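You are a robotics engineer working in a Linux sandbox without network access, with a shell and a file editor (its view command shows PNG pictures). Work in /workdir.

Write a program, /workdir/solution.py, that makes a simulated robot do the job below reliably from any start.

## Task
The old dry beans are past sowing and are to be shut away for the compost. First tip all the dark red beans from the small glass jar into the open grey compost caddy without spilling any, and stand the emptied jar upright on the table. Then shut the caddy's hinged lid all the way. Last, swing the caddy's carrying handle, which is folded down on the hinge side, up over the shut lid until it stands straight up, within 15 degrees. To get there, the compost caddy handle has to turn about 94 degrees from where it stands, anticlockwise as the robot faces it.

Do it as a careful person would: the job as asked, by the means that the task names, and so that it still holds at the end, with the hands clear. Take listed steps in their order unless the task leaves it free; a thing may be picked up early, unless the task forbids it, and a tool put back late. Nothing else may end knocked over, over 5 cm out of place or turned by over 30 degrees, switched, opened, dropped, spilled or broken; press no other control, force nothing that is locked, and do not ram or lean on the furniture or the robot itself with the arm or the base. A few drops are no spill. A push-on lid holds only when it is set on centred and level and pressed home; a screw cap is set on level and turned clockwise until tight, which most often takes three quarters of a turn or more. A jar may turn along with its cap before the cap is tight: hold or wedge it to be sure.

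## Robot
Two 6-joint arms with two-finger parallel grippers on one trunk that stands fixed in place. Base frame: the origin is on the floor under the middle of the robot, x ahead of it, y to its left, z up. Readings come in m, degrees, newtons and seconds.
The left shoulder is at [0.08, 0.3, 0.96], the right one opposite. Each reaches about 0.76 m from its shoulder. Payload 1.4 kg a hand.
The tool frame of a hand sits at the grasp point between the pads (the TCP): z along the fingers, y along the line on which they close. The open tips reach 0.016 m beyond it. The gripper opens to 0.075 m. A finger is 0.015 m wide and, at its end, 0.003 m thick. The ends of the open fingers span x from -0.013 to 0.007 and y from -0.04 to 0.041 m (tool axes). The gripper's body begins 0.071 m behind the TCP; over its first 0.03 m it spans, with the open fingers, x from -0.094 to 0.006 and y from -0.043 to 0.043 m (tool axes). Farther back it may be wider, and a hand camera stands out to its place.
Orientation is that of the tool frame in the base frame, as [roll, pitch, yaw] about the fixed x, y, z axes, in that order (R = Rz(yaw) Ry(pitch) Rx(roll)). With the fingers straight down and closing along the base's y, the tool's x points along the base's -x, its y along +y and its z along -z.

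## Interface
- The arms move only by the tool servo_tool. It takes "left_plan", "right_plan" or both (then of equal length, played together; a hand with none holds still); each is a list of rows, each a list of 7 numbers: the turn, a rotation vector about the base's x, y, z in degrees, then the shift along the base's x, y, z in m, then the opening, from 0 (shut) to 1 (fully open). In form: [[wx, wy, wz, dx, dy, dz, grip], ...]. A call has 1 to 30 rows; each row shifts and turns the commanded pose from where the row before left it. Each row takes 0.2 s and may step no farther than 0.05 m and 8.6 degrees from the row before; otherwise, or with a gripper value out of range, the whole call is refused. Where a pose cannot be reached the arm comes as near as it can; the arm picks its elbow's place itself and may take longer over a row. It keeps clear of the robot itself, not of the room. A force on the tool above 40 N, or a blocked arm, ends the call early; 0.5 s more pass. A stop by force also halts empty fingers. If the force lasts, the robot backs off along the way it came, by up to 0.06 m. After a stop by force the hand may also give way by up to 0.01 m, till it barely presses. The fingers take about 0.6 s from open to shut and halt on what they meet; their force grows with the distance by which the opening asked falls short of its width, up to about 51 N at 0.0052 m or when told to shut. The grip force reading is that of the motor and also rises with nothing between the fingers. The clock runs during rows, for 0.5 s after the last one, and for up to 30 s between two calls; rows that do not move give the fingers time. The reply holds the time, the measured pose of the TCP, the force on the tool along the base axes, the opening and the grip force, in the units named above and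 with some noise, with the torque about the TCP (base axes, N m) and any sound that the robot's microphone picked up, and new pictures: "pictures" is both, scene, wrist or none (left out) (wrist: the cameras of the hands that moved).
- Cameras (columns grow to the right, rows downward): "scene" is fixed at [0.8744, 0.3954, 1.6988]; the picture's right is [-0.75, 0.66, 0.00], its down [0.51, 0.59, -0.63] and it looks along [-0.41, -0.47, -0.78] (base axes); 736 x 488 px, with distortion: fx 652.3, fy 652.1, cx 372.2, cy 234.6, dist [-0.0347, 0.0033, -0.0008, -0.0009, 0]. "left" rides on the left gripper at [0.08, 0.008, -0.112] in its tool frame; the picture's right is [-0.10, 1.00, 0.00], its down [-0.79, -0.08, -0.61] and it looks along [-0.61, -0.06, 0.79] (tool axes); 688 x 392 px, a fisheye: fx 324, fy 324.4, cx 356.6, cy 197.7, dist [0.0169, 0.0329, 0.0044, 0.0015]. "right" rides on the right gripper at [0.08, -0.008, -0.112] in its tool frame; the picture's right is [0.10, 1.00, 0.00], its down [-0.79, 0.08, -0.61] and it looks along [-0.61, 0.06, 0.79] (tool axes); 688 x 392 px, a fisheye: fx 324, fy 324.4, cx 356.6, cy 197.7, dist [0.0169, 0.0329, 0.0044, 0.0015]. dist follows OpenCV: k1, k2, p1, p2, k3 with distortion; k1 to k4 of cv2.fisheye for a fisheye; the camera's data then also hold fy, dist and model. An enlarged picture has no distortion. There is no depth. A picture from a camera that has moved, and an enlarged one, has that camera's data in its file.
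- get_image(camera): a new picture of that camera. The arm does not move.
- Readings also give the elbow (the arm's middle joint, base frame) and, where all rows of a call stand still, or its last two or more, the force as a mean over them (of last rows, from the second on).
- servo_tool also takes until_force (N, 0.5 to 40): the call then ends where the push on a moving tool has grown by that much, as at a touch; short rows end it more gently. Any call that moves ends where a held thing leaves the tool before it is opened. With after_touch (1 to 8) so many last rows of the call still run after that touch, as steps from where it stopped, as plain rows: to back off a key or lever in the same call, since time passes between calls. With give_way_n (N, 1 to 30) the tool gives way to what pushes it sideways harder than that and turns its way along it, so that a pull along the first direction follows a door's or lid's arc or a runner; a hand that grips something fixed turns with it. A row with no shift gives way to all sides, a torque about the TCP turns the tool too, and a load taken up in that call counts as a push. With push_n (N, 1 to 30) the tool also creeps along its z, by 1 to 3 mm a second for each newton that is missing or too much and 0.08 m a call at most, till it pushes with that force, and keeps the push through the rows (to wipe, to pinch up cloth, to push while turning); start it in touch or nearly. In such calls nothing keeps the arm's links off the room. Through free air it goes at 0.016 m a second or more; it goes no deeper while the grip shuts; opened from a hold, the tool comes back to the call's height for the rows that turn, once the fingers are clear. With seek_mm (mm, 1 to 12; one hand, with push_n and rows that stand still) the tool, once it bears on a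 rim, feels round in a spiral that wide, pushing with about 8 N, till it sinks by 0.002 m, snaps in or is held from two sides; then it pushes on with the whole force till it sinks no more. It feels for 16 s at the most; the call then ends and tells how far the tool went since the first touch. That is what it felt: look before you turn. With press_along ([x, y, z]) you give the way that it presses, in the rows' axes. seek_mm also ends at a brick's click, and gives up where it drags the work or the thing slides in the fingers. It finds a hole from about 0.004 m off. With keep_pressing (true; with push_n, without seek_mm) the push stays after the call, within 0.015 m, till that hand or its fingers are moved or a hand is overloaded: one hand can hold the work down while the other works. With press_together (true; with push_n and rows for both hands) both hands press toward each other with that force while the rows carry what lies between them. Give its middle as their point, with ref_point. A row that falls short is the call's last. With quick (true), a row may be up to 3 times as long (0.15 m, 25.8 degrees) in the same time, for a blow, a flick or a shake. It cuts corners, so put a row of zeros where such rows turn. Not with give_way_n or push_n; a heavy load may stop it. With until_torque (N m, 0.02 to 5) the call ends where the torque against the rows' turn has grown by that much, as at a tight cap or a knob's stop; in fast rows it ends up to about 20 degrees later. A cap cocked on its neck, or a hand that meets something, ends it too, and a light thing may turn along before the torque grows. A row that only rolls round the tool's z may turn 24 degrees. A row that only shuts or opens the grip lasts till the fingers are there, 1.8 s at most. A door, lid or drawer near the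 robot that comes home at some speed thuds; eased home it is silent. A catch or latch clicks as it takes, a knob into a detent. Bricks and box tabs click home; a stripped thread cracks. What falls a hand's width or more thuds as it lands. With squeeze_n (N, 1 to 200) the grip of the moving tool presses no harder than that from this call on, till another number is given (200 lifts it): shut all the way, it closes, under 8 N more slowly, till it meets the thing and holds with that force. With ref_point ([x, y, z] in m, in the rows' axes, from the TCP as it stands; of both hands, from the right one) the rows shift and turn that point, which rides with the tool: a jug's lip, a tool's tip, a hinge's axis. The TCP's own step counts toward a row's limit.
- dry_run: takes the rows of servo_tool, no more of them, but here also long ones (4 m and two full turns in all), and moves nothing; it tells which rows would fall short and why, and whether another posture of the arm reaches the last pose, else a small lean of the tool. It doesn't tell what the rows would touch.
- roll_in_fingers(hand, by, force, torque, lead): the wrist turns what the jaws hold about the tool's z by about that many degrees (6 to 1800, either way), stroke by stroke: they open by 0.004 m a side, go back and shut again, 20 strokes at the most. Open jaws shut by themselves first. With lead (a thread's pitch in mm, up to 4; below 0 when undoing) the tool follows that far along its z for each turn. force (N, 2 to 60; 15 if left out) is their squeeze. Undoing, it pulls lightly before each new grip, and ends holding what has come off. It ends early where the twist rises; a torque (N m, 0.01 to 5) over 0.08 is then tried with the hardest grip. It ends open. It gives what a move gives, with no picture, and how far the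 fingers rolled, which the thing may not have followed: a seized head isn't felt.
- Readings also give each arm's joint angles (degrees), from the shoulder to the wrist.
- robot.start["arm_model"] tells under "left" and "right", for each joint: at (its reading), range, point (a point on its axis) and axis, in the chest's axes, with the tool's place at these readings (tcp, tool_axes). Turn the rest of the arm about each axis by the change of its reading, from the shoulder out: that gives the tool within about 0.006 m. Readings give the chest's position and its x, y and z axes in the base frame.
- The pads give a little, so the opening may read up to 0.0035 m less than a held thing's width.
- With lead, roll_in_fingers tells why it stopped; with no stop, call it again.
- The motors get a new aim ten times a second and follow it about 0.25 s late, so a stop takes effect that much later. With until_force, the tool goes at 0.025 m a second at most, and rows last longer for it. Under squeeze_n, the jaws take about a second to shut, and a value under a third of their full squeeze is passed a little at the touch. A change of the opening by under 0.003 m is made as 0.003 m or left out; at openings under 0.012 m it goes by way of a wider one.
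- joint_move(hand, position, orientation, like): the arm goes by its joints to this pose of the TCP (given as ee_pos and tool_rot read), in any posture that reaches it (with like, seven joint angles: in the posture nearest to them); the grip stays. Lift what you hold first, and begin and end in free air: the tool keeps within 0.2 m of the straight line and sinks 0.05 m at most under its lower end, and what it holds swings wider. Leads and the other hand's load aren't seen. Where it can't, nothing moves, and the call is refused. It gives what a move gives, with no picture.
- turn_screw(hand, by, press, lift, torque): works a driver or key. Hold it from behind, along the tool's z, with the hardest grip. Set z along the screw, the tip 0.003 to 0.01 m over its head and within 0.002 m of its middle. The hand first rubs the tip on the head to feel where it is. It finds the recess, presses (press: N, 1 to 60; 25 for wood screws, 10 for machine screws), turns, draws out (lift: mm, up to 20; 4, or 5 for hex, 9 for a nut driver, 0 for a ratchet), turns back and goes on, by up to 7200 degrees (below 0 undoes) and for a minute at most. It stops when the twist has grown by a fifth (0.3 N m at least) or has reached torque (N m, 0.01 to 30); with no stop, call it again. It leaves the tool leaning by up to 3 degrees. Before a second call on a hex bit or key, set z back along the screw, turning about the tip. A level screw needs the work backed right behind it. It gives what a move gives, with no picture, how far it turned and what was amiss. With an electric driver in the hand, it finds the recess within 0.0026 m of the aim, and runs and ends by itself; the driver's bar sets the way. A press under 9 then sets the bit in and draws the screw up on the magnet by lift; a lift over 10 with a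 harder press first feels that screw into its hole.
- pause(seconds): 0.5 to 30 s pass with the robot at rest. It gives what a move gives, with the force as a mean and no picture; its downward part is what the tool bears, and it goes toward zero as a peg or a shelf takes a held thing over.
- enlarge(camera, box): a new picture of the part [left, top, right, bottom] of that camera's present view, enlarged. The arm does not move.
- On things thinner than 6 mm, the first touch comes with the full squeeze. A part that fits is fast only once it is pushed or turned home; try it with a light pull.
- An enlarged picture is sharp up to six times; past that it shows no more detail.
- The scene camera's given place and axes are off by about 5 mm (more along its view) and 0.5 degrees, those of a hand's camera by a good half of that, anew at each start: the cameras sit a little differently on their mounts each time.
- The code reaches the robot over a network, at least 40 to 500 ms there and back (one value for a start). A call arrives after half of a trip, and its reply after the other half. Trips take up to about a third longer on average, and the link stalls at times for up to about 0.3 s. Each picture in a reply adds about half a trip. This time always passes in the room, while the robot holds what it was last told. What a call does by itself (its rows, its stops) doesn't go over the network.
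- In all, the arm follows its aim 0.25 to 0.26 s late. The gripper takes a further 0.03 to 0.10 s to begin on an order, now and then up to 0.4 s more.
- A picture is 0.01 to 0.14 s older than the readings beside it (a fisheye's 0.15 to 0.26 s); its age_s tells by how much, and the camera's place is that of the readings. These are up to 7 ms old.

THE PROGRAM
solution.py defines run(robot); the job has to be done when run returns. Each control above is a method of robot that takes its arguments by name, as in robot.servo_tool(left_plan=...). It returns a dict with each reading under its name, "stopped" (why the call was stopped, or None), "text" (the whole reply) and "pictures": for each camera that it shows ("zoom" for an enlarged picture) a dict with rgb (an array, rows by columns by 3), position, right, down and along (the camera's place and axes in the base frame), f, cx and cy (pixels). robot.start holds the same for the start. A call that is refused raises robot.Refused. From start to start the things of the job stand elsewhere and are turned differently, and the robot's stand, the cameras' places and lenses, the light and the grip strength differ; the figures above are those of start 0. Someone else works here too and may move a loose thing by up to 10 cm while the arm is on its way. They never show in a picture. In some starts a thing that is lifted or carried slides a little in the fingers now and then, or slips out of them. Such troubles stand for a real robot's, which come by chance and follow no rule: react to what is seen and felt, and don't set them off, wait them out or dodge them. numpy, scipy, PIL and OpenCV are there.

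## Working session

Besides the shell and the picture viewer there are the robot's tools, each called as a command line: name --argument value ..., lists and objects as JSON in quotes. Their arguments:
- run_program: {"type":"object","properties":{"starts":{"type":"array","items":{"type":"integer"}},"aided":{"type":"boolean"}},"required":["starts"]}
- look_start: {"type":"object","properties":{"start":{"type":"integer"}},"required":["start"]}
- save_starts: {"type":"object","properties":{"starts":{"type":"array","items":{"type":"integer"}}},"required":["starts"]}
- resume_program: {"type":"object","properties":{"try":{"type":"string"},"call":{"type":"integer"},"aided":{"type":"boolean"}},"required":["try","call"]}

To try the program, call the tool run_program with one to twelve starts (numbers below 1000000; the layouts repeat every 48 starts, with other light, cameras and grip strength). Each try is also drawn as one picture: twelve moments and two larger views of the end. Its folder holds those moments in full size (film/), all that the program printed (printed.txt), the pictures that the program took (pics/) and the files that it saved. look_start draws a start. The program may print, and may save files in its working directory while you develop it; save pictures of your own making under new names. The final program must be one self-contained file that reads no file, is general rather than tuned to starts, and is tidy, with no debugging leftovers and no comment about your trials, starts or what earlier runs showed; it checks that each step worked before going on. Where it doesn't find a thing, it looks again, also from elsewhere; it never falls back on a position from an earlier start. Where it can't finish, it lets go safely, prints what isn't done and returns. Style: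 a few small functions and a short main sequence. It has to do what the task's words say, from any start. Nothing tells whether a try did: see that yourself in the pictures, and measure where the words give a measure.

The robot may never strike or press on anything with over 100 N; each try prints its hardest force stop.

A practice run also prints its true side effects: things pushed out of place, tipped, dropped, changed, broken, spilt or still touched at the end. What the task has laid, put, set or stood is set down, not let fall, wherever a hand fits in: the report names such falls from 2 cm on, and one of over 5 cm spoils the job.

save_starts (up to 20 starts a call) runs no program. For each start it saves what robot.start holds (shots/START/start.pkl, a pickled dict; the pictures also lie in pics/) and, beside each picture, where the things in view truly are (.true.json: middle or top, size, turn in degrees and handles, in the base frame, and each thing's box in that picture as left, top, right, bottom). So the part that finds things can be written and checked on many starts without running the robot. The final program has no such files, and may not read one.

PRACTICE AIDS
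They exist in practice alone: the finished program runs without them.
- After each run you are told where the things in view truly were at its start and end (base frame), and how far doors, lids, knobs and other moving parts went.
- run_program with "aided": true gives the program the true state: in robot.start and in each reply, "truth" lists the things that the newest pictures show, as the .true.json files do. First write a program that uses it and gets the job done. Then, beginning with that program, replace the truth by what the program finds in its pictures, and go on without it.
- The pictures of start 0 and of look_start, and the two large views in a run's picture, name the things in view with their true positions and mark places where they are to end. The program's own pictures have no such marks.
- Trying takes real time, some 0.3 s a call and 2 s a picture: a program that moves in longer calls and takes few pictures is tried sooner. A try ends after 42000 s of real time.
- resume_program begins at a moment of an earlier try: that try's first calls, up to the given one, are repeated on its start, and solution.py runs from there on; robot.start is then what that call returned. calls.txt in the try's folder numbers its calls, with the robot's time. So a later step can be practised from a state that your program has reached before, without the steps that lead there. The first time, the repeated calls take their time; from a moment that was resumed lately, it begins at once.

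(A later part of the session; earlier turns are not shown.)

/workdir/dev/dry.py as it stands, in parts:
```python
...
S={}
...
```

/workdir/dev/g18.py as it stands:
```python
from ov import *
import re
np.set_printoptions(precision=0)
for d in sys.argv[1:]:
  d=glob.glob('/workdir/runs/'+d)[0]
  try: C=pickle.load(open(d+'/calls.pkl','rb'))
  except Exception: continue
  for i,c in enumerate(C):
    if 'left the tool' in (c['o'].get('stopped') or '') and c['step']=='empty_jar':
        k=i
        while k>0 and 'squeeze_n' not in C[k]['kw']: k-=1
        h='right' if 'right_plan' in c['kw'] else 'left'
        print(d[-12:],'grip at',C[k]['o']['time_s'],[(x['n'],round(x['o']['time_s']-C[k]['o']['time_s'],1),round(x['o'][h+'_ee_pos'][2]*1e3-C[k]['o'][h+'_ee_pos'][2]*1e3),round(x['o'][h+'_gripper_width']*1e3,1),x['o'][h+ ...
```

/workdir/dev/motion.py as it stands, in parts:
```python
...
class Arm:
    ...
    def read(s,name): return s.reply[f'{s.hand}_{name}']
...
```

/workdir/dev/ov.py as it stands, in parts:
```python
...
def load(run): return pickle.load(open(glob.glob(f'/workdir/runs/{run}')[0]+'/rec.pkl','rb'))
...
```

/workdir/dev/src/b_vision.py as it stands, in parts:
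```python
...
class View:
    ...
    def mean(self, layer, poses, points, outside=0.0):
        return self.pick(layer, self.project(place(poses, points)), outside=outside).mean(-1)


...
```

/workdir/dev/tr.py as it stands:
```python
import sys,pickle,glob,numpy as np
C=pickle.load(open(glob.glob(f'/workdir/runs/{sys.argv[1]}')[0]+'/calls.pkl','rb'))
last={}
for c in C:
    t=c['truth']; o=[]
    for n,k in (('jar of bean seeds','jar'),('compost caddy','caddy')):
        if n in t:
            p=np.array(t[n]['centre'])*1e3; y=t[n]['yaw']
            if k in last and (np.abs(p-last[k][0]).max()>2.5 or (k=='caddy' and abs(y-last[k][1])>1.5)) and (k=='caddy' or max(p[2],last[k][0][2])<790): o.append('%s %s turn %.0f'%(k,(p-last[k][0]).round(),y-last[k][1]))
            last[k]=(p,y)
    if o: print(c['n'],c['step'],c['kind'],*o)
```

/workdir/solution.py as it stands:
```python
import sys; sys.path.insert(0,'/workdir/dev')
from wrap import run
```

```bash
cd /workdir/dev; python - <<'EOF'
import glob,re,pickle,numpy as np
out=[]
for d in sorted(glob.glob('/workdir/runs/0[23]*_start*')):
    try: C=pickle.load(open(d+'/calls.pkl','rb'))
    except Exception: continue
    g=[(c['o'][h+'_grip_force'],c['o'][h+'_gripper_width']) for c in C for h in('left','right') if 'squeeze_n' in c['kw'] and h+'_plan' in c['kw'] and .06<c['o'][h+'_gripper_width']<.071 and c['o'][h+'_grip_force']>20]
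    n=sum('left the tool' in (c['o'].get('stopped') or '') and c['step']=='empty_jar' for c in C)
    if g: out.append((round(np.mean([x[0] for x in g])),len(g),n,d.split('start')[-1]))
print(' '.join('%d:%s%s'%(f,s,'*'*n) for f,k,n,s in sorted(out)))
EOF
for r in 020_start1 024_start22 024_start25 026_start59 027_start66 029_start121 032_start169; do echo $r; grep -B3 "!.*left the tool" ../runs/$r/log.txt | cut -c1-140; done
```

```text
50:1 50:71 50:78 50:97 50:77 50:64* 51:122 51:51 51:63 51:63 51:81 51:95 51:96 51:58 51:72 51:82 51:59 52:111 52:159 52:63 52:54 53:69 53:75 54:122 54:22 54:76 54:85 54:87 55:50 55:83 55:86 55:118 55:22 55:50 56:121 56:121 56:128 56:140 56:73 56:80 56:90 56:92 56:25 56:52 57:169 57:56 57:60 57:94 58:114 58:12 58:53 58:62 58:84 58:88 58:93 58:94 58:114 58:57 58:66 58:66 58:66* 58:136***** 59:115 59:65 59:89 59:91 59:116 59:164 59:20 60:127 60:139 60:43 60:55 60:61 60:67 60:79 60:79 60:91**
020_start1
 35.4    settle [2 2 3] -> [ 0  0 -2] 2 [-0.1  0.3  0.2 -0.1  0.3 -0.1]
 36.8 grip right 0 -> 0.0657
 36.8 sight_jar 22 moved [1 2 1] err [ 9  3 16] inhand [-1  2  1] 0.91
 41.7    ! 24 ['stopped in row 5 (right hand): the held thing left the tool; the commanded pose is now the measured one']
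024_start22
282.4    settle [-1 -2  6] -> [ 0 -1  0] 1 [ 0.1  0.6 -0.5  0.5 -0.2  0.1]
284.6    settle [-1 -1  1] -> [-1 -1  1] 0 [ 0.1  0.6 -0.5  0.5 -0.2  0.1]
289.1 grip right 0 -> 0.0129
291.3    ! 149 ['stopped in row 8 (right hand): the held thing left the tool; the commanded pose is now the measured one']
024_start25
 43.0 grip right 0 -> 0.0659
 43.0 sight_jar 26 moved [ 1 -2  1] err [-1 -4 -1] inhand [ 3 -3  1] 1.03
 46.6    settle [4 2 6] -> [4 2 5] 1 [-0.1 -0.1  0.3  1.   0.2  0. ]
 48.3    ! 29 ['stopped in row 5 (right hand): the held thing left the tool; the commanded pose is now the measured one']
--
220.7    settle [-1  3 -5] -> [-2  0 -4] 4 [ 0.2 -0.9 -0.6 -1.2 -1.  -0.6]
220.7 update 121 ['caddy'] missing [] caddy [  -8   -6    0 -179] jar [-15  -8  -2] scores [0.16, 0.41, 0.41, 0.41, 0.42, 0.25, 0.39]
220.7 handle 6.0 0.57 true -9.0 lid -0.0
224.8    ! 123 ['stopped in row 6 (left hand): the held thing left the tool; the commanded pose is now the measured one']
026_start59
102.1 held: pitch 20 h 64 d -2 1.16
102.1 plan_pour 1.9 side [79. 78. 66. 47. 53.] gap 30
102.1 route right gap 38 table 37 0.4s
120.2    ! 58 ['heard: thud', 'stopped in row 14 (right hand): the held thing left the tool; the commanded pose is now the measured one']
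027_start66
285.7 sight_caddy 143 turn [ 1.  0. -0.] 0.80
285.7    lined_up [-30  -7  16] err [-9 -8 16 -2]
290.9 grip left 0.024 -> 0.0275
296.1    ! 146 ['stopped in row 21 (left hand): the held thing left the tool; the commanded pose is now the measured one']
029_start121
193.8    settle [-2  1  2] -> [-1  1  1] 1 [-0.2  0.3 -0.3 -0.4  0.1  0. ]
193.8 sight_caddy 83 turn [-0.  0. -0.] 0.99
193.8    lined_up [25  9  2] err [12 -2  2 -1]
197.8    ! 85 ['stopped in row 2 (left hand): the held thing left the tool; the commanded pose is now the measured one']
032_start169
227.6    settle [-3  1  2] -> [-1  0  1] 1 [-0.2  0.4 -0.3 -0.4  0.2  0. ]
227.6 sight_caddy 81 turn [-0. -0. -0.] 0.94
227.6    lined_up [ 14 -24  -3] err [24 -8 -3  0]
233.1    ! 83 ['stopped in row 3 (left hand): the held thing left the tool; the commanded pose is now the measured one']
```

```bash
cd /workdir/dev; export OMP_NUM_THREADS=1; sed -i 's/^M.fit_caddy=.*/M.lid_is_down=lambda v,c: S.get("nudged",0)/' dry.py; python - <<'EOF'
s=open('/workdir/dev/dry.py').read()
s=s.replace('M.lid_is_down=lambda v,c: S.get("nudged",0)','def lid(v,c): S["n"]=S.get("n",0)+1; return S["n"]%2==0\nM.lid_is_down=lid')
open('/workdir/dev/dry.py','w').write(s)
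EOF
(python dry.py 1 0.1 43 19 1 > a0.txt 2>&1 & python dry.py 1 0.1 27 11 40 > a1.txt 2>&1; wait); cat a0.txt a1.txt
```

```text
L43 grR0.1/-0 grR0.1/0 grR0.1/-0 poR3.1/122 rest0 grL25.0/-21 grR0.1/-0 nuL0.0 nuR0.1 prL9.8 prR7.4 swL9.4 swR0.9 | press:handle-6 | empty33 33s
L19 grR0.1/-0 grR0.1/-0 grR0.1/-0 poR6.1/124 rest0 grR0.1/-0 nuL0.0 nuR0.0 prL5.8 prR10.2 swL1.2 swR2.0 | press:handle-12 | empty33 31s
L1 grL18.3/-8 grR0.3/-0 grR0.4/-0 grR0.4/-0 poR7.8/122 rest1 grL28.5/-11 grR0.4/-0 nuL2.3 nuR0.1 prL4.4 prR7.9 swL0.8 swR0.8 |  | empty33 30s
L27 grR1.3/-2 grR2.0/-3 grR2.0/-3 poR4.6/122 rest1 grR1.9/-3 nuL0.0 nuR0.1 prL5.6 prR7.9 swL2.6 swR0.8 | empty:table-3 press:handle-13 |  32s
L11 grL10.5/-3 grR0.6/-0 grR0.8/-0 grR0.8/-0 poR6.0/122 rest0 grL15.6/-6 grR0.8/-0 nuL2.4 nuR0.1 prL3.7 prR7.7 swL0.9 swR0.8 | clear:body7 | empty33 31s
L40 grR0.1/0 grR0.2/0 grR0.2/0 poR1.1/134 rest0 grR0.2/0 nuL0.0 nuR0.6 prL8.4 prR3.0 swL2.5 swR3.2 | raise:trunk6 |  18s
```

run_program --starts '[139,115,136,145,99,107,123,126,135,109,170,176]' --aided true

```text
start 139: the program ran to its end; ended at 242 s after 98 calls; force stops 0; side effects: none; picture: runs/033_start139/film.png
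truly, at the start (base frame, m): jar of bean seeds middle [0.742, -0.209, 0.783], turned 70.0 degrees; compost caddy middle [0.653, 0.04, 0.834], turned 66.0 degrees; patio table top [0.88, 0.015, 0.74], turned -90.0 degrees; compost caddy lid middle [0.534, 0.093, 1.019], turned to 108.0 degrees (shut 0.0, open 108.0); compost caddy handle middle [0.568, 0.078, 0.893], turned to -94.0 degrees (shut -94.0, open 94.0); green mixing tub middle [0.71, -0.55, 0.776], turned -90.0 degrees; sponge middle [0.68, 0.615, 0.756]
truly, at the end (base frame, m): jar of bean seeds middle [0.745, -0.207, 0.783], turned 69.0 degrees; compost caddy middle [0.653, 0.04, 0.834], turned 66.0 degrees; patio table top [0.88, 0.015, 0.74], turned -90.0 degrees; compost caddy lid middle [0.654, 0.04, 0.935], turned to -0.0 degrees (shut 0.0, open 108.0); compost caddy handle middle [0.654, 0.04, 0.994], turned to 0.2 degrees (shut -94.0, open 94.0)
truly, parts that move: compost caddy lid turns from 0 (shut) to 108 (open) degrees: 108 at the start, -0 to 108 on the way, -0 at the end; compost caddy handle turns from -94 (shut) to 94 (open) degrees: -94 at the start, -94 to 0.2 on the way, 0.2 at the end

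start 115: the program ran to its end; ended at 270 s after 98 calls; force stops 0; side effects: none; picture: runs/033_start115/film.png
truly, at the start (base frame, m): jar of bean seeds middle [0.607, -0.199, 0.783], turned -134.0 degrees; compost caddy middle [0.604, 0.084, 0.834], turned 106.0 degrees; patio table top [0.83, -0.035, 0.74], turned -90.0 degrees; compost caddy lid middle [0.479, 0.047, 1.019], turned to 108.0 degrees (shut 0.0, open 108.0); compost caddy handle middle [0.514, 0.058, 0.893], turned to -94.0 degrees (shut -94.0, open 94.0); sponge middle [0.63, 0.565, 0.756]; green mixing tub middle [0.66, -0.6, 0.776], turned -90.0 degrees
truly, at the end (base frame, m): jar of bean seeds middle [0.613, -0.199, 0.783], turned -142.0 degrees; compost caddy middle [0.606, 0.084, 0.834], turned 105.0 degrees; patio table top [0.83, -0.035, 0.74], turned -90.0 degrees; compost caddy lid middle [0.607, 0.085, 0.935], turned to -0.0 degrees (shut 0.0, open 108.0); compost caddy handle middle [0.601, 0.083, 0.994], turned to -3.6 degrees (shut -94.0, open 94.0)
truly, parts that move: compost caddy lid turns from 0 (shut) to 108 (open) degrees: 108 at the start, -0 to 108 on the way, -0 at the end; compost caddy handle turns from -94 (shut) to 94 (open) degrees: -94 at the start, -94 to -3.6 on the way, -3.6 at the end

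start 136: the program ran to its end; ended at 265 s after 95 calls; force stops 0; side effects: none; picture: runs/033_start136/film.png
truly, at the start (base frame, m): jar of bean seeds middle [0.282, -0.659, 0.783], turned 30.0 degrees; compost caddy middle [0.414, -0.238, 0.834], turned 7.0 degrees; compost caddy lid middle [0.398, -0.109, 1.019], turned to 108.0 degrees (shut 0.0, open 108.0); compost caddy handle middle [0.402, -0.145, 0.893], turned to -94.0 degrees (shut -94.0, open 94.0); sponge middle [0.38, 0.215, 0.756]; watering can middle [0.61, 0.19, 0.846], turned 90.0 degrees; extra large clay pot middle [0.73, 0.5, 0.873], turned -90.0 degrees; green mixing tub middle [0.41, -0.95, 0.776], turned -90.0 degrees; soil scoop middle [0.58, -0.72, 0.761], turned -80.0 degrees
truly, at the end (base frame, m): jar of bean seeds middle [0.287, -0.667, 0.783], turned 55.0 degrees; compost caddy middle [0.415, -0.242, 0.834], turned 9.0 degrees; compost caddy lid middle [0.415, -0.243, 0.935], turned to -0.0 degrees (shut 0.0, open 108.0); compost caddy handle middle [0.415, -0.241, 0.994], turned to -1.0 degrees (shut -94.0, open 94.0)
truly, parts that move: compost caddy lid turns from 0 (shut) to 108 (open) degrees: 108 at the start, -0 to 108 on the way, -0 at the end; compost caddy handle turns from -94 (shut) to 94 (open) degrees: -94 at the start, -94 to -1 on the way, -1 at the end; leaf stalk turns from 0 (shut) to 60 (open) degrees: -0 at the start, -0 to -0 on the way, -0 at the end; leaf stalk turns from 0 (shut) to 60 (open) degrees: 0 at the start, 0 to 0 on the way, 0 at the end; leaf stalk turns from 0 (shut) to 60 (open) degrees: 0 at the start, 0 to 0 on the way, 0 at the end; leaf stalk turns from 0 (shut) to 60 (open) degrees: -0 at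 the start, -0 to -0 on the way, -0 at the end

start 145: the program ran to its end; ended at 275 s after 100 calls; force stops 0; side effects: none; picture: runs/033_start145/film.png
truly, at the start (base frame, m): jar of bean seeds middle [0.732, -0.159, 0.783], turned 53.0 degrees; compost caddy middle [0.618, 0.129, 0.834], turned -167.0 degrees; patio table top [0.718, 0.173, 0.74], turned -45.0 degrees; compost caddy lid middle [0.648, 0.002, 1.019], turned to 108.0 degrees (shut 0.0, open 108.0); compost caddy handle middle [0.639, 0.038, 0.893], turned to -94.0 degrees (shut -94.0, open 94.0); garden trowel middle [0.647, 0.428, 0.755], turned -37.0 degrees; sponge middle [0.152, 0.456, 0.756]; watering can middle [0.332, 0.601, 0.846], turned 135.0 degrees; leaf stalk middle [0.65, 0.61, 1.02], turned to -0.0 degrees (shut 0.0, open 60.0); elephant ear plant middle [0.778, 0.523, 0.898], turned -45.0 degrees; grey clay pot middle [0.777, 0.524, 0.812], turned -45.0 degrees
truly, at the end (base frame, m): jar of bean seeds middle [0.735, -0.161, 0.783], turned 54.0 degrees; compost caddy middle [0.618, 0.129, 0.834], turned -167.0 degrees; patio table top [0.718, 0.173, 0.74], turned -45.0 degrees; compost caddy lid middle [0.618, 0.13, 0.935], turned to -0.0 degrees (shut 0.0, open 108.0); compost caddy handle middle [0.618, 0.131, 0.994], turned to 1.1 degrees (shut -94.0, open 94.0); watering can middle [0.332, 0.601, 0.846], turned 135.0 degrees; sponge middle [0.152, 0.456, 0.756]
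truly, parts that move: compost caddy lid turns from 0 (shut) to 108 (open) degrees: 108 at the start, -0 to 108 on the way, -0 at the end; compost caddy handle turns from -94 (shut) to 94 (open) degrees: -94 at the start, -94 to 1.1 on the way, 1.1 at the end; leaf stalk turns from 0 (shut) to 60 (open) degrees: -0 at the start, -0 to -0 on the way, -0 at the end; leaf stalk turns from 0 (shut) to 60 (open) degrees: -0 at the start, -0 to -0 on the way, -0 at the end; leaf stalk turns from 0 (shut) to 60 (open) degrees: 0 at the start, 0 to 0 on the way, 0 at the end; leaf stalk turns from 0 (shut) to 60 (open) degrees: -0 at the start, -0 to -0 on the way, -0 at the end

start 99: the program ran to its end; ended at 273 s after 94 calls; force stops 0; side effects: none; picture: runs/033_start99/film.png
truly, at the start (base frame, m): jar of bean seeds middle [0.687, -0.183, 0.783], turned 32.0 degrees; compost caddy middle [0.629, 0.084, 0.834], turned 153.0 degrees; patio table top [0.682, 0.138, 0.74], turned -45.0 degrees; compost caddy lid middle [0.57, -0.033, 1.019], turned to 108.0 degrees (shut 0.0, open 108.0); compost caddy handle middle [0.587, 0.0, 0.893], turned to -94.0 degrees (shut -94.0, open 94.0); garden trowel middle [0.612, 0.393, 0.755], turned -37.0 degrees; watering can middle [0.297, 0.566, 0.846], turned 135.0 degrees; sponge middle [0.117, 0.421, 0.756]; leaf stalk middle [0.615, 0.575, 1.02], turned to -0.0 degrees (shut 0.0, open 60.0); elephant ear plant middle [0.743, 0.488, 0.898], turned -45.0 degrees; grey clay pot middle [0.742, 0.488, 0.812], turned -45.0 degrees
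truly, at the end (base frame, m): jar of bean seeds middle [0.7, -0.184, 0.783], turned 10.0 degrees; compost caddy middle [0.632, 0.084, 0.834], turned 152.0 degrees; patio table top [0.682, 0.138, 0.74], turned -45.0 degrees; compost caddy lid middle [0.632, 0.084, 0.935], turned to -0.0 degrees (shut 0.0, open 108.0); compost caddy handle middle [0.63, 0.081, 0.994], turned to -2.2 degrees (shut -94.0, open 94.0); watering can middle [0.297, 0.566, 0.846], turned 135.0 degrees; leaf stalk middle [0.615, 0.575, 1.02], turned to -0.0 degrees (shut 0.0, open 60.0); sponge middle [0.117, 0.421, 0.756]
truly, parts that move: compost caddy lid turns from 0 (shut) to 108 (open) degrees: 108 at the start, -0 to 108 on the way, -0 at the end; compost caddy handle turns from -94 (shut) to 94 (open) degrees: -94 at the start, -94 to -2.2 on the way, -2.2 at the end; leaf stalk turns from 0 (shut) to 60 (open) degrees: -0 at the start, -0 to -0 on the way, -0 at the end; leaf stalk turns from 0 (shut) to 60 (open) degrees: -0 at the start, -0 to -0 on the way, -0 at the end; leaf stalk turns from 0 (shut) to 60 (open) degrees: -0 at the start, -0 to -0 on the way, -0 at the end; leaf stalk turns from 0 (shut) to 60 (open) degrees: 0 at the start, 0 to 0 on the way, 0 at the end; leaf stalk turns from 0 (shut) to 60 (open) degrees: 0 at the start, 0 to 0 on the way, 0 at the end

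start 107: the program ran to its end; ended at 311 s after 121 calls; force stops 0; side effects: none; picture: runs/033_start107/film.png
truly, at the start (base frame, m): jar of bean seeds middle [0.75, 0.001, 0.783], turned 148.0 degrees; compost caddy middle [0.579, 0.181, 0.834], turned -163.0 degrees; patio table top [0.718, 0.173, 0.74], turned -45.0 degrees; compost caddy lid middle [0.617, 0.056, 1.019], turned to 108.0 degrees (shut 0.0, open 108.0); compost caddy handle middle [0.606, 0.091, 0.893], turned to -94.0 degrees (shut -94.0, open 94.0); garden trowel middle [0.647, 0.428, 0.755], turned -37.0 degrees; sponge middle [0.152, 0.456, 0.756]; watering can middle [0.332, 0.601, 0.846], turned 135.0 degrees; leaf stalk middle [0.65, 0.61, 1.02], turned to -0.0 degrees (shut 0.0, open 60.0); elephant ear plant middle [0.778, 0.523, 0.898], turned -45.0 degrees; grey clay pot middle [0.777, 0.524, 0.812], turned -45.0 degrees
truly, at the end (base frame, m): jar of bean seeds middle [0.708, -0.005, 0.783], turned 135.0 degrees; compost caddy middle [0.579, 0.18, 0.834], turned -163.0 degrees; patio table top [0.718, 0.173, 0.74], turned -45.0 degrees; compost caddy lid middle [0.579, 0.181, 0.935], turned to -0.0 degrees (shut 0.0, open 108.0); compost caddy handle middle [0.579, 0.179, 0.994], turned to -0.9 degrees (shut -94.0, open 94.0); sponge middle [0.152, 0.456, 0.756]
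truly, parts that move: compost caddy lid turns from 0 (shut) to 108 (open) degrees: 108 at the start, -0 to 108 on the way, -0 at the end; compost caddy handle turns from -94 (shut) to 94 (open) degrees: -94 at the start, -94 to -0.9 on the way, -0.9 at the end; leaf stalk turns from 0 (shut) to 60 (open) degrees: -0 at the start, -0 to -0 on the way, -0 at the end; leaf stalk turns from 0 (shut) to 60 (open) degrees: 0 at the start, 0 to 0 on the way, 0 at the end; leaf stalk turns from 0 (shut) to 60 (open) degrees: -0 at the start, -0 to -0 on the way, -0 at the end; leaf stalk turns from 0 (shut) to 60 (open) degrees: -0 at the start, -0 to -0 on the way, -0 at the end

start 123: the program ran to its end; ended at 251 s after 103 calls; force stops 0; side effects: none; picture: runs/033_start123/film.png
truly, at the start (base frame, m): jar of bean seeds middle [0.704, -0.107, 0.783], turned -9.0 degrees; compost caddy middle [0.617, 0.137, 0.834], turned 69.0 degrees; patio table top [0.83, 0.065, 0.74], turned -90.0 degrees; compost caddy lid middle [0.496, 0.184, 1.019], turned to 108.0 degrees (shut 0.0, open 108.0); compost caddy handle middle [0.53, 0.171, 0.893], turned to -94.0 degrees (shut -94.0, open 94.0); green mixing tub middle [0.66, -0.5, 0.776], turned -90.0 degrees
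truly, at the end (base frame, m): jar of bean seeds middle [0.711, -0.102, 0.783], turned -9.0 degrees; compost caddy middle [0.617, 0.137, 0.834], turned 69.0 degrees; patio table top [0.83, 0.065, 0.74], turned -90.0 degrees; compost caddy lid middle [0.618, 0.137, 0.935], turned to -0.0 degrees (shut 0.0, open 108.0); compost caddy handle middle [0.618, 0.137, 0.994], turned to 0.6 degrees (shut -94.0, open 94.0)
truly, parts that move: compost caddy lid turns from 0 (shut) to 108 (open) degrees: 108 at the start, -0 to 108 on the way, -0 at the end; compost caddy handle turns from -94 (shut) to 94 (open) degrees: -94 at the start, -94 to 0.6 on the way, 0.6 at the end; leaf stalk turns from 0 (shut) to 60 (open) degrees: -0 at the start, -0 to -0 on the way, -0 at the end

start 126: the program ran to its end; ended at 291 s after 123 calls; force stops 0; side effects: seed jar was dropped, not set down; picture: runs/033_start126/film.png
truly, at the start (base frame, m): jar of bean seeds middle [0.691, -0.211, 0.783], turned -98.0 degrees; compost caddy middle [0.586, 0.103, 0.834], turned 135.0 degrees; patio table top [0.682, 0.138, 0.74], turned -45.0 degrees; compost caddy lid middle [0.494, 0.01, 1.019], turned to 108.0 degrees (shut 0.0, open 108.0); compost caddy handle middle [0.52, 0.037, 0.893], turned to -94.0 degrees (shut -94.0, open 94.0); garden trowel middle [0.612, 0.393, 0.755], turned -37.0 degrees; watering can middle [0.297, 0.566, 0.846], turned 135.0 degrees; sponge middle [0.117, 0.421, 0.756]; leaf stalk middle [0.615, 0.575, 1.02], turned to -0.0 degrees (shut 0.0, open 60.0); elephant ear plant middle [0.743, 0.488, 0.898], turned -45.0 degrees; grey clay pot middle [0.742, 0.488, 0.812], turned -45.0 degrees
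truly, at the end (base frame, m): jar of bean seeds middle [0.706, -0.2, 0.783], turned -91.0 degrees; compost caddy middle [0.592, 0.101, 0.834], turned 134.0 degrees; patio table top [0.682, 0.138, 0.74], turned -45.0 degrees; compost caddy lid middle [0.593, 0.102, 0.935], turned to -0.0 degrees (shut 0.0, open 108.0); compost caddy handle middle [0.594, 0.103, 0.994], turned to 1.4 degrees (shut -94.0, open 94.0); sponge middle [0.117, 0.421, 0.756]
truly, parts that move: compost caddy lid turns from 0 (shut) to 108 (open) degrees: 108 at the start, -0 to 108 on the way, -0 at the end; compost caddy handle turns from -94 (shut) to 94 (open) degrees: -94 at the start, -94 to 1.5 on the way, 1.4 at the end; leaf stalk turns from 0 (shut) to 60 (open) degrees: -0 at the start, -0 to -0 on the way, -0 at the end; leaf stalk turns from 0 (shut) to 60 (open) degrees: -0 at the start, -0 to -0 on the way, -0 at the end; leaf stalk turns from 0 (shut) to 60 (open) degrees: 0 at the start, 0 to 0 on the way, 0 at the end; leaf stalk turns from 0 (shut) to 60 (open) degrees: -0 at the start, -0 to -0 on the way, -0 at the end
empty_jar: the right arm stopped in row 11 (right hand): the held thing left the tool; the commanded pose is n

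start 135: the program ran to its end; ended at 237 s after 94 calls; force stops 0; side effects: none; picture: runs/033_start135/film.png
truly, at the start (base frame, m): jar of bean seeds middle [0.764, -0.212, 0.783], turned -4.0 degrees; compost caddy middle [0.648, 0.093, 0.834], turned -28.0 degrees; compost caddy lid middle [0.709, 0.208, 1.019], turned to 108.0 degrees (shut 0.0, open 108.0); compost caddy handle middle [0.692, 0.176, 0.893], turned to -94.0 degrees (shut -94.0, open 94.0); garden trowel middle [0.647, 0.428, 0.755], turned -37.0 degrees; sponge middle [0.152, 0.456, 0.756]; watering can middle [0.332, 0.601, 0.846], turned 135.0 degrees; leaf stalk middle [0.65, 0.61, 1.02], turned to -0.0 degrees (shut 0.0, open 60.0); elephant ear plant middle [0.778, 0.523, 0.898], turned -45.0 degrees; grey clay pot middle [0.777, 0.524, 0.812], turned -45.0 degrees
truly, at the end (base frame, m): jar of bean seeds middle [0.774, -0.212, 0.783], turned -17.0 degrees; compost caddy middle [0.648, 0.093, 0.834], turned -28.0 degrees; compost caddy lid middle [0.648, 0.092, 0.935], turned to -0.0 degrees (shut 0.0, open 108.0); compost caddy handle middle [0.649, 0.095, 0.994], turned to -1.7 degrees (shut -94.0, open 94.0); watering can middle [0.332, 0.601, 0.846], turned 135.0 degrees; sponge middle [0.152, 0.456, 0.756]
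truly, parts that move: compost caddy lid turns from 0 (shut) to 108 (open) degrees: 108 at the start, -0 to 108 on the way, -0 at the end; compost caddy handle turns from -94 (shut) to 94 (open) degrees: -94 at the start, -94 to -1.7 on the way, -1.7 at the end; leaf stalk turns from 0 (shut) to 60 (open) degrees: -0 at the start, -0 to -0 on the way, -0 at the end; leaf stalk turns from 0 (shut) to 60 (open) degrees: 0 at the start, 0 to 0 on the way, 0 at the end; leaf stalk turns from 0 (shut) to 60 (open) degrees: -0 at the start, -0 to -0 on the way, -0 at the end; leaf stalk turns from 0 (shut) to 60 (open) degrees: -0 at the start, -0 to -0 on the way, -0 at the end; pail handle turns from 104 (shut) to 0 (open) degrees: 104 at the start, 104 to 104 on the way, 104 at the end; leaf stalk turns from 0 (shut) to 60 (open) degrees: -0 at the start, -0 to -0 on the way, -0 at the end

start 109: the program ran to its end; ended at 258 s after 102 calls; force stops 0; side effects: none; picture: runs/033_start109/film.png
truly, at the start (base frame, m): jar of bean seeds middle [0.432, -0.3, 0.783], turned -50.0 degrees; compost caddy middle [0.562, 0.171, 0.834], turned 161.0 degrees; patio table top [0.68, 0.015, 0.74], turned -90.0 degrees; compost caddy lid middle [0.52, 0.048, 1.019], turned to 108.0 degrees (shut 0.0, open 108.0); compost caddy handle middle [0.531, 0.083, 0.893], turned to -94.0 degrees (shut -94.0, open 94.0); green mixing tub middle [0.51, -0.55, 0.776], turned -90.0 degrees; soil scoop middle [0.68, -0.32, 0.761], turned -80.0 degrees; sponge middle [0.48, 0.615, 0.756]; monstera plant label middle [0.77, -0.34, 0.741], turned -86.0 degrees; garden trowel middle [0.811, 0.245, 0.755], turned -82.0 degrees; money tree plant label middle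 [0.805, -0.34, 0.741], turned -91.0 degrees
truly, at the end (base frame, m): jar of bean seeds middle [0.433, -0.304, 0.783], turned -58.0 degrees; compost caddy middle [0.562, 0.171, 0.834], turned 161.0 degrees; patio table top [0.68, 0.015, 0.74], turned -90.0 degrees; compost caddy lid middle [0.563, 0.172, 0.935], turned to -0.0 degrees (shut 0.0, open 108.0); compost caddy handle middle [0.565, 0.178, 0.994], turned to 4.3 degrees (shut -94.0, open 94.0)
truly, parts that move: compost caddy lid turns from 0 (shut) to 108 (open) degrees: 108 at the start, -0 to 108 on the way, -0 at the end; compost caddy handle turns from -94 (shut) to 94 (open) degrees: -94 at the start, -94 to 4.3 on the way, 4.3 at the end; leaf stalk turns from 0 (shut) to 60 (open) degrees: -0 at the start, -0 to -0 on the way, -0 at the end; leaf stalk turns from 0 (shut) to 60 (open) degrees: 0 at the start, 0 to 0 on the way, 0 at the end; leaf stalk turns from 0 (shut) to 60 (open) degrees: 0 at the start, 0 to 0 on the way, 0 at the end; leaf stalk turns from 0 (shut) to 60 (open) degrees: -0 at the start, -0 to -0 on the way, -0 at the end; leaf stalk turns from 0 (shut) to 60 (open) degrees: -0 at the start, -0 to -0 on the way, -0 at the end

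start 170: the program ran to its end; ended at 228 s after 95 calls; force stops 0; side effects: none; picture: runs/033_start170/film.png
truly, at the start (base frame, m): jar of bean seeds middle [0.597, -0.179, 0.783], turned 57.0 degrees; compost caddy middle [0.613, 0.094, 0.834], turned 67.0 degrees; compost caddy lid middle [0.493, 0.145, 1.019], turned to 108.0 degrees (shut 0.0, open 108.0); compost caddy handle middle [0.527, 0.131, 0.893], turned to -94.0 degrees (shut -94.0, open 94.0); sponge middle [0.63, 0.565, 0.756]; green mixing tub middle [0.66, -0.6, 0.776], turned -90.0 degrees
truly, at the end (base frame, m): jar of bean seeds middle [0.609, -0.176, 0.783], turned 46.0 degrees; compost caddy middle [0.613, 0.094, 0.834], turned 67.0 degrees; compost caddy lid middle [0.614, 0.093, 0.935], turned to -0.0 degrees (shut 0.0, open 108.0); compost caddy handle middle [0.614, 0.094, 0.994], turned to 0.4 degrees (shut -94.0, open 94.0)
truly, parts that move: compost caddy lid turns from 0 (shut) to 108 (open) degrees: 108 at the start, -0 to 108 on the way, -0 at the end; compost caddy handle turns from -94 (shut) to 94 (open) degrees: -94 at the start, -94 to 0.4 on the way, 0.4 at the end

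start 176: the program ran to its end; ended at 253 s after 91 calls; force stops 0; side effects: none; picture: runs/033_start176/film.png
truly, at the start (base frame, m): jar of bean seeds middle [0.657, -0.105, 0.783], turned 100.0 degrees; compost caddy middle [0.612, 0.125, 0.834], turned 45.0 degrees; patio table top [0.83, 0.065, 0.74], turned -90.0 degrees; compost caddy lid middle [0.522, 0.217, 1.02], turned to 107.1 degrees (shut 0.0, open 108.0); compost caddy handle middle [0.546, 0.192, 0.893], turned to -94.0 degrees (shut -94.0, open 94.0); green mixing tub middle [0.66, -0.5, 0.776], turned -90.0 degrees
truly, at the end (base frame, m): jar of bean seeds middle [0.664, -0.097, 0.783], turned 99.0 degrees; compost caddy middle [0.612, 0.125, 0.834], turned 45.0 degrees; patio table top [0.83, 0.065, 0.74], turned -90.0 degrees; compost caddy lid middle [0.613, 0.124, 0.935], turned to -0.0 degrees (shut 0.0, open 108.0); compost caddy handle middle [0.606, 0.132, 0.993], turned to -6.1 degrees (shut -94.0, open 94.0)
truly, parts that move: compost caddy lid turns from 0 (shut) to 108 (open) degrees: 107.1 at the start, -0 to 108 on the way, -0 at the end; compost caddy handle turns from -94 (shut) to 94 (open) degrees: -94 at the start, -94 to -6.1 on the way, -6.1 at the end
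```

```bash
cd /workdir/dev; python sm.py 033 | cut -c1-260; python g18.py 033_start126; grep -n "held\|grip right\|sight_jar" ../runs/033_start126/log.txt | head -30 | cut -c1-120;  grep -n "held\|grip right\|sight_jar" ../runs/033_start136/log.txt | head -12 | cut -c1-120
```

```text
## 99 (L3) jar0.95 cad0.73 held0.79 pitch ['20', '16', '13'] empty ['0.59'] rest ['[0 0] 0'] beans ['0'] pour ['5.0'] settle max 8 handle [('-1.5', '-2.2')]
    moved: 16 empty_jar jar [6 1 0] turn -10
## 107 (L11) jar0.90 cad0.79 held0.84 pitch ['15', '12', '18'] empty ['0.65'] rest ['[-39 -11] 0', '[0 0] 0'] beans ['0'] pour ['4.9'] settle max 17 handle [('0.0', '-0.9')]
    moved: 22 empty_jar jar [-7 -3 5] turn 0; 71 empty_jar jar [ 5 2 -2] turn -1; 72 empty_jar jar [-11 -5 0] turn -21
## 109 (L13) jar0.98 cad0.78 held0.87 pitch ['24', '20', '24'] empty ['0.49'] rest ['[0 0] 0'] beans ['0'] pour ['1.1'] settle max 12 handle [('4.5', '4.3')]
## 115 (L19) jar1.04 cad0.82 held0.86 pitch ['18', '16', '15'] empty ['0.69'] rest ['[0 0] -0'] beans ['0'] pour ['4.1'] settle max 7 handle [('-3.0', '-3.6')]
## 123 (L27) jar0.97 cad0.86 held0.88 pitch ['22', '20', '21'] empty ['0.73'] rest ['[0 0] 0'] beans ['0'] pour ['5.5'] settle max 10 handle [('1.5', '0.6')]
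## 126 (L30) jar0.85 cad0.72 held0.80 pitch ['27', '24', '20', '19'] empty ['0.56'] rest ['[0 0] -0'] beans ['0'] pour ['6.1', '5.7'] settle max 11 handle [('1.5', '1.4')]
    HITCH empty_jar the right arm stopped in row 11 (right hand): the held thing left the tool; the commanded pose is now the measured one
    moved: 86 press_lid caddy [4 0 0] turn -2
## 135 (L39) jar0.96 cad0.71 held0.87 pitch ['19', '20', '24'] empty ['0.64'] rest ['[0 0] 0'] beans ['0'] pour ['3.3'] settle max 7 handle [('-1.5', '-1.7')]
    moved: 17 empty_jar jar [ 7 -1 0] turn -11
## 136 (L40) jar0.82 cad0.74 held0.88 pitch ['20', '19', '24'] empty ['0.59'] rest ['[0 0] -4'] beans ['0'] pour ['0.9'] settle max 4 handle [('-3.0', '-1.3'), ('-3.0', '-1.0')]
    moved: 16 empty_jar jar [ 1 -6 0] turn 11; 43 empty_jar jar [-1 5 0] turn 10; 82 raise_handle caddy [ 1 -4 0] turn 2
## 139 (L43) jar0.95 cad0.86 held1.10 pitch ['23', '21', '23'] empty ['0.65'] rest ['[0 0] -0'] beans ['0'] pour ['2.8'] settle max 8 handle [('1.5', '0.2')]
## 145 (L1) jar0.98 cad0.82 held0.87 pitch ['24', '25', '25'] empty ['0.59'] rest ['[0 0] -0'] beans ['0'] pour ['6.5'] settle max 6 handle [('1.5', '1.1')]
## 170 (L26) jar1.02 cad0.83 held0.95 pitch ['22', '25', '23'] empty ['0.73'] rest ['[0 0] -0'] beans ['0'] pour ['2.8'] settle max 8 handle [('1.5', '0.4')]
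    moved: 16 empty_jar jar [5 0 0] turn -9
## 176 (L32) jar1.03 cad0.82 held0.92 pitch ['21', '22', '20'] empty ['0.71'] rest ['[0 0] 0'] beans ['0'] pour ['4.4'] settle max 12 handle [('-4.5', '-6.1')]
    moved: 43 empty_jar jar [ 4 4 -3] turn 0
033_start126 grip at 41.3 [(19, 0.0, 0, 65.9, 50.2), (22, 4.4, 16, 65.9, 50.2), (23, 6.0, 54, 65.9, 49.7), (25, 27.1, 182, 0.0, 39.0)]
9: 20.7 grip right 0.075 -> 0.0749
12: 26.1 sight_jar 9 moved [ 4 14  5] err [9 7 5] inhand [-81  19 185] 0.85
16: 34.2 sight_jar 13 moved [-2 -3  5] err [ 7  4 11] inhand [-22  -1  87] 0.99
19: 36.6 sight_jar 15 moved [-9 -1 -2] err [-2  3  9] inhand [ 0 -1 39] 1.04
21: 38.5 sight_jar 17 moved [ 0 -1  0] err [-2  2  9] inhand [ 5 -1  3] 1.08
23: 41.3 grip right 0 -> 0.0659
24: 41.3 sight_jar 20 moved [1 1 0] err [-1  2  9] inhand [5 1 3] 1.04
26: 47.3    held jar err [ 1  2 11] tilt 1 0 w 0.0659
27: 47.3 held: pitch 27 h 65 d 1 1.04
30: 68.4    ! 25 ['heard: thud', 'stopped in row 11 (right hand): the held thing left the tool; the commanded pose is no
31: 68.4 HITCH empty_jar the right arm stopped in row 11 (right hand): the held thing left the tool; the commanded pose 
32: 68.4 PRINT empty_jar: the right arm stopped in row 11 (right hand): the held thing left the tool; the commanded pose
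33: 69.8 grip right 0.015 -> 0.0148
38: 74.5 grip right 0.075 -> 0.0749
41: 78.1 sight_jar 32 moved [-2 14  9] err [6 4 9] inhand [-76  12 167] 0.91
45: 86.1 sight_jar 36 moved [-1  5  2] err [ 5  9 11] inhand [-19   5  90] 0.92
48: 88.5 sight_jar 38 moved [-1  0  0] err [ 4 10 11] inhand [-6  0 47] 0.96
50: 90.7 sight_jar 40 moved [ 1 -1  1] err [ 5  9 12] inhand [3 0 2] 0.98
52: 93.5 grip right 0 -> 0.0659
53: 93.5 sight_jar 43 moved [-4  2 -2] err [ 1  8 10] inhand [7 3 0] 0.99
55: 99.5    held jar err [ 3  4 13] tilt 0 0 w 0.0659
56: 99.5 held: pitch 24 h 67 d 4 1.07
60:125.8    held jar err [-4 12 14] tilt 66 63 w 0.0647
62:125.8    held jar err [-4 12 14] tilt 66 63 w 0.0647
63:125.8 held: pitch 20 h 67 d 8 1.12
71:162.4    held jar err [ 3  1 12] tilt 1 4 w 0.0644
72:162.4 held: pitch 19 h 67 d 9 0.80
76:173.1 grip right 0.075 -> 0.0745
79:179.4 grip right 0.075 -> 0.0745
87:187.7 grip right 0 -> 0.0
9: 20.5 grip right 0.075 -> 0.075
12: 24.9 sight_jar 9 moved [2 8 3] err [-3 16  3] inhand [-60   4 161] 1.02
16: 35.9 sight_jar 13 moved [ 15 -12  -8] err [11  4 -6] inhand [-20  -4 111] 0.82
19: 42.7 sight_jar 15 moved [-10  -2   2] err [ 2  2 -3] inhand [ -8 -12  44] 1.05
21: 46.5 sight_jar 18 moved [-1 -1  0] err [ 0  8 -4] inhand [ 4 -2  1] 1.04
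23: 49.9 grip right 0 -> 0.0675
24: 49.9 sight_jar 21 moved [ 0 -3  0] err [-1  6 -3] inhand [ 3 -2  2] 1.03
26: 54.8    held jar err [ 3  8 -3] tilt 0 2 w 0.0675
27: 54.8 held: pitch 20 h 62 d -3 0.98
31: 72.9    held jar err [ 4  3 -3] tilt 65 61 w 0.0669
33: 72.9    held jar err [ 4  3 -3] tilt 65 61 w 0.0669
34: 72.9 held: pitch 19 h 63 d -1 1.05
```

```bash
cd /workdir/dev; cp -r src src_033; cp main.py ../solution.py; awk 'length>125' main.py | wc -l; awk 'length>135' main.py | wc -l; wc main.py
```

```text
17
7
 1301  7547 59492 main.py
```

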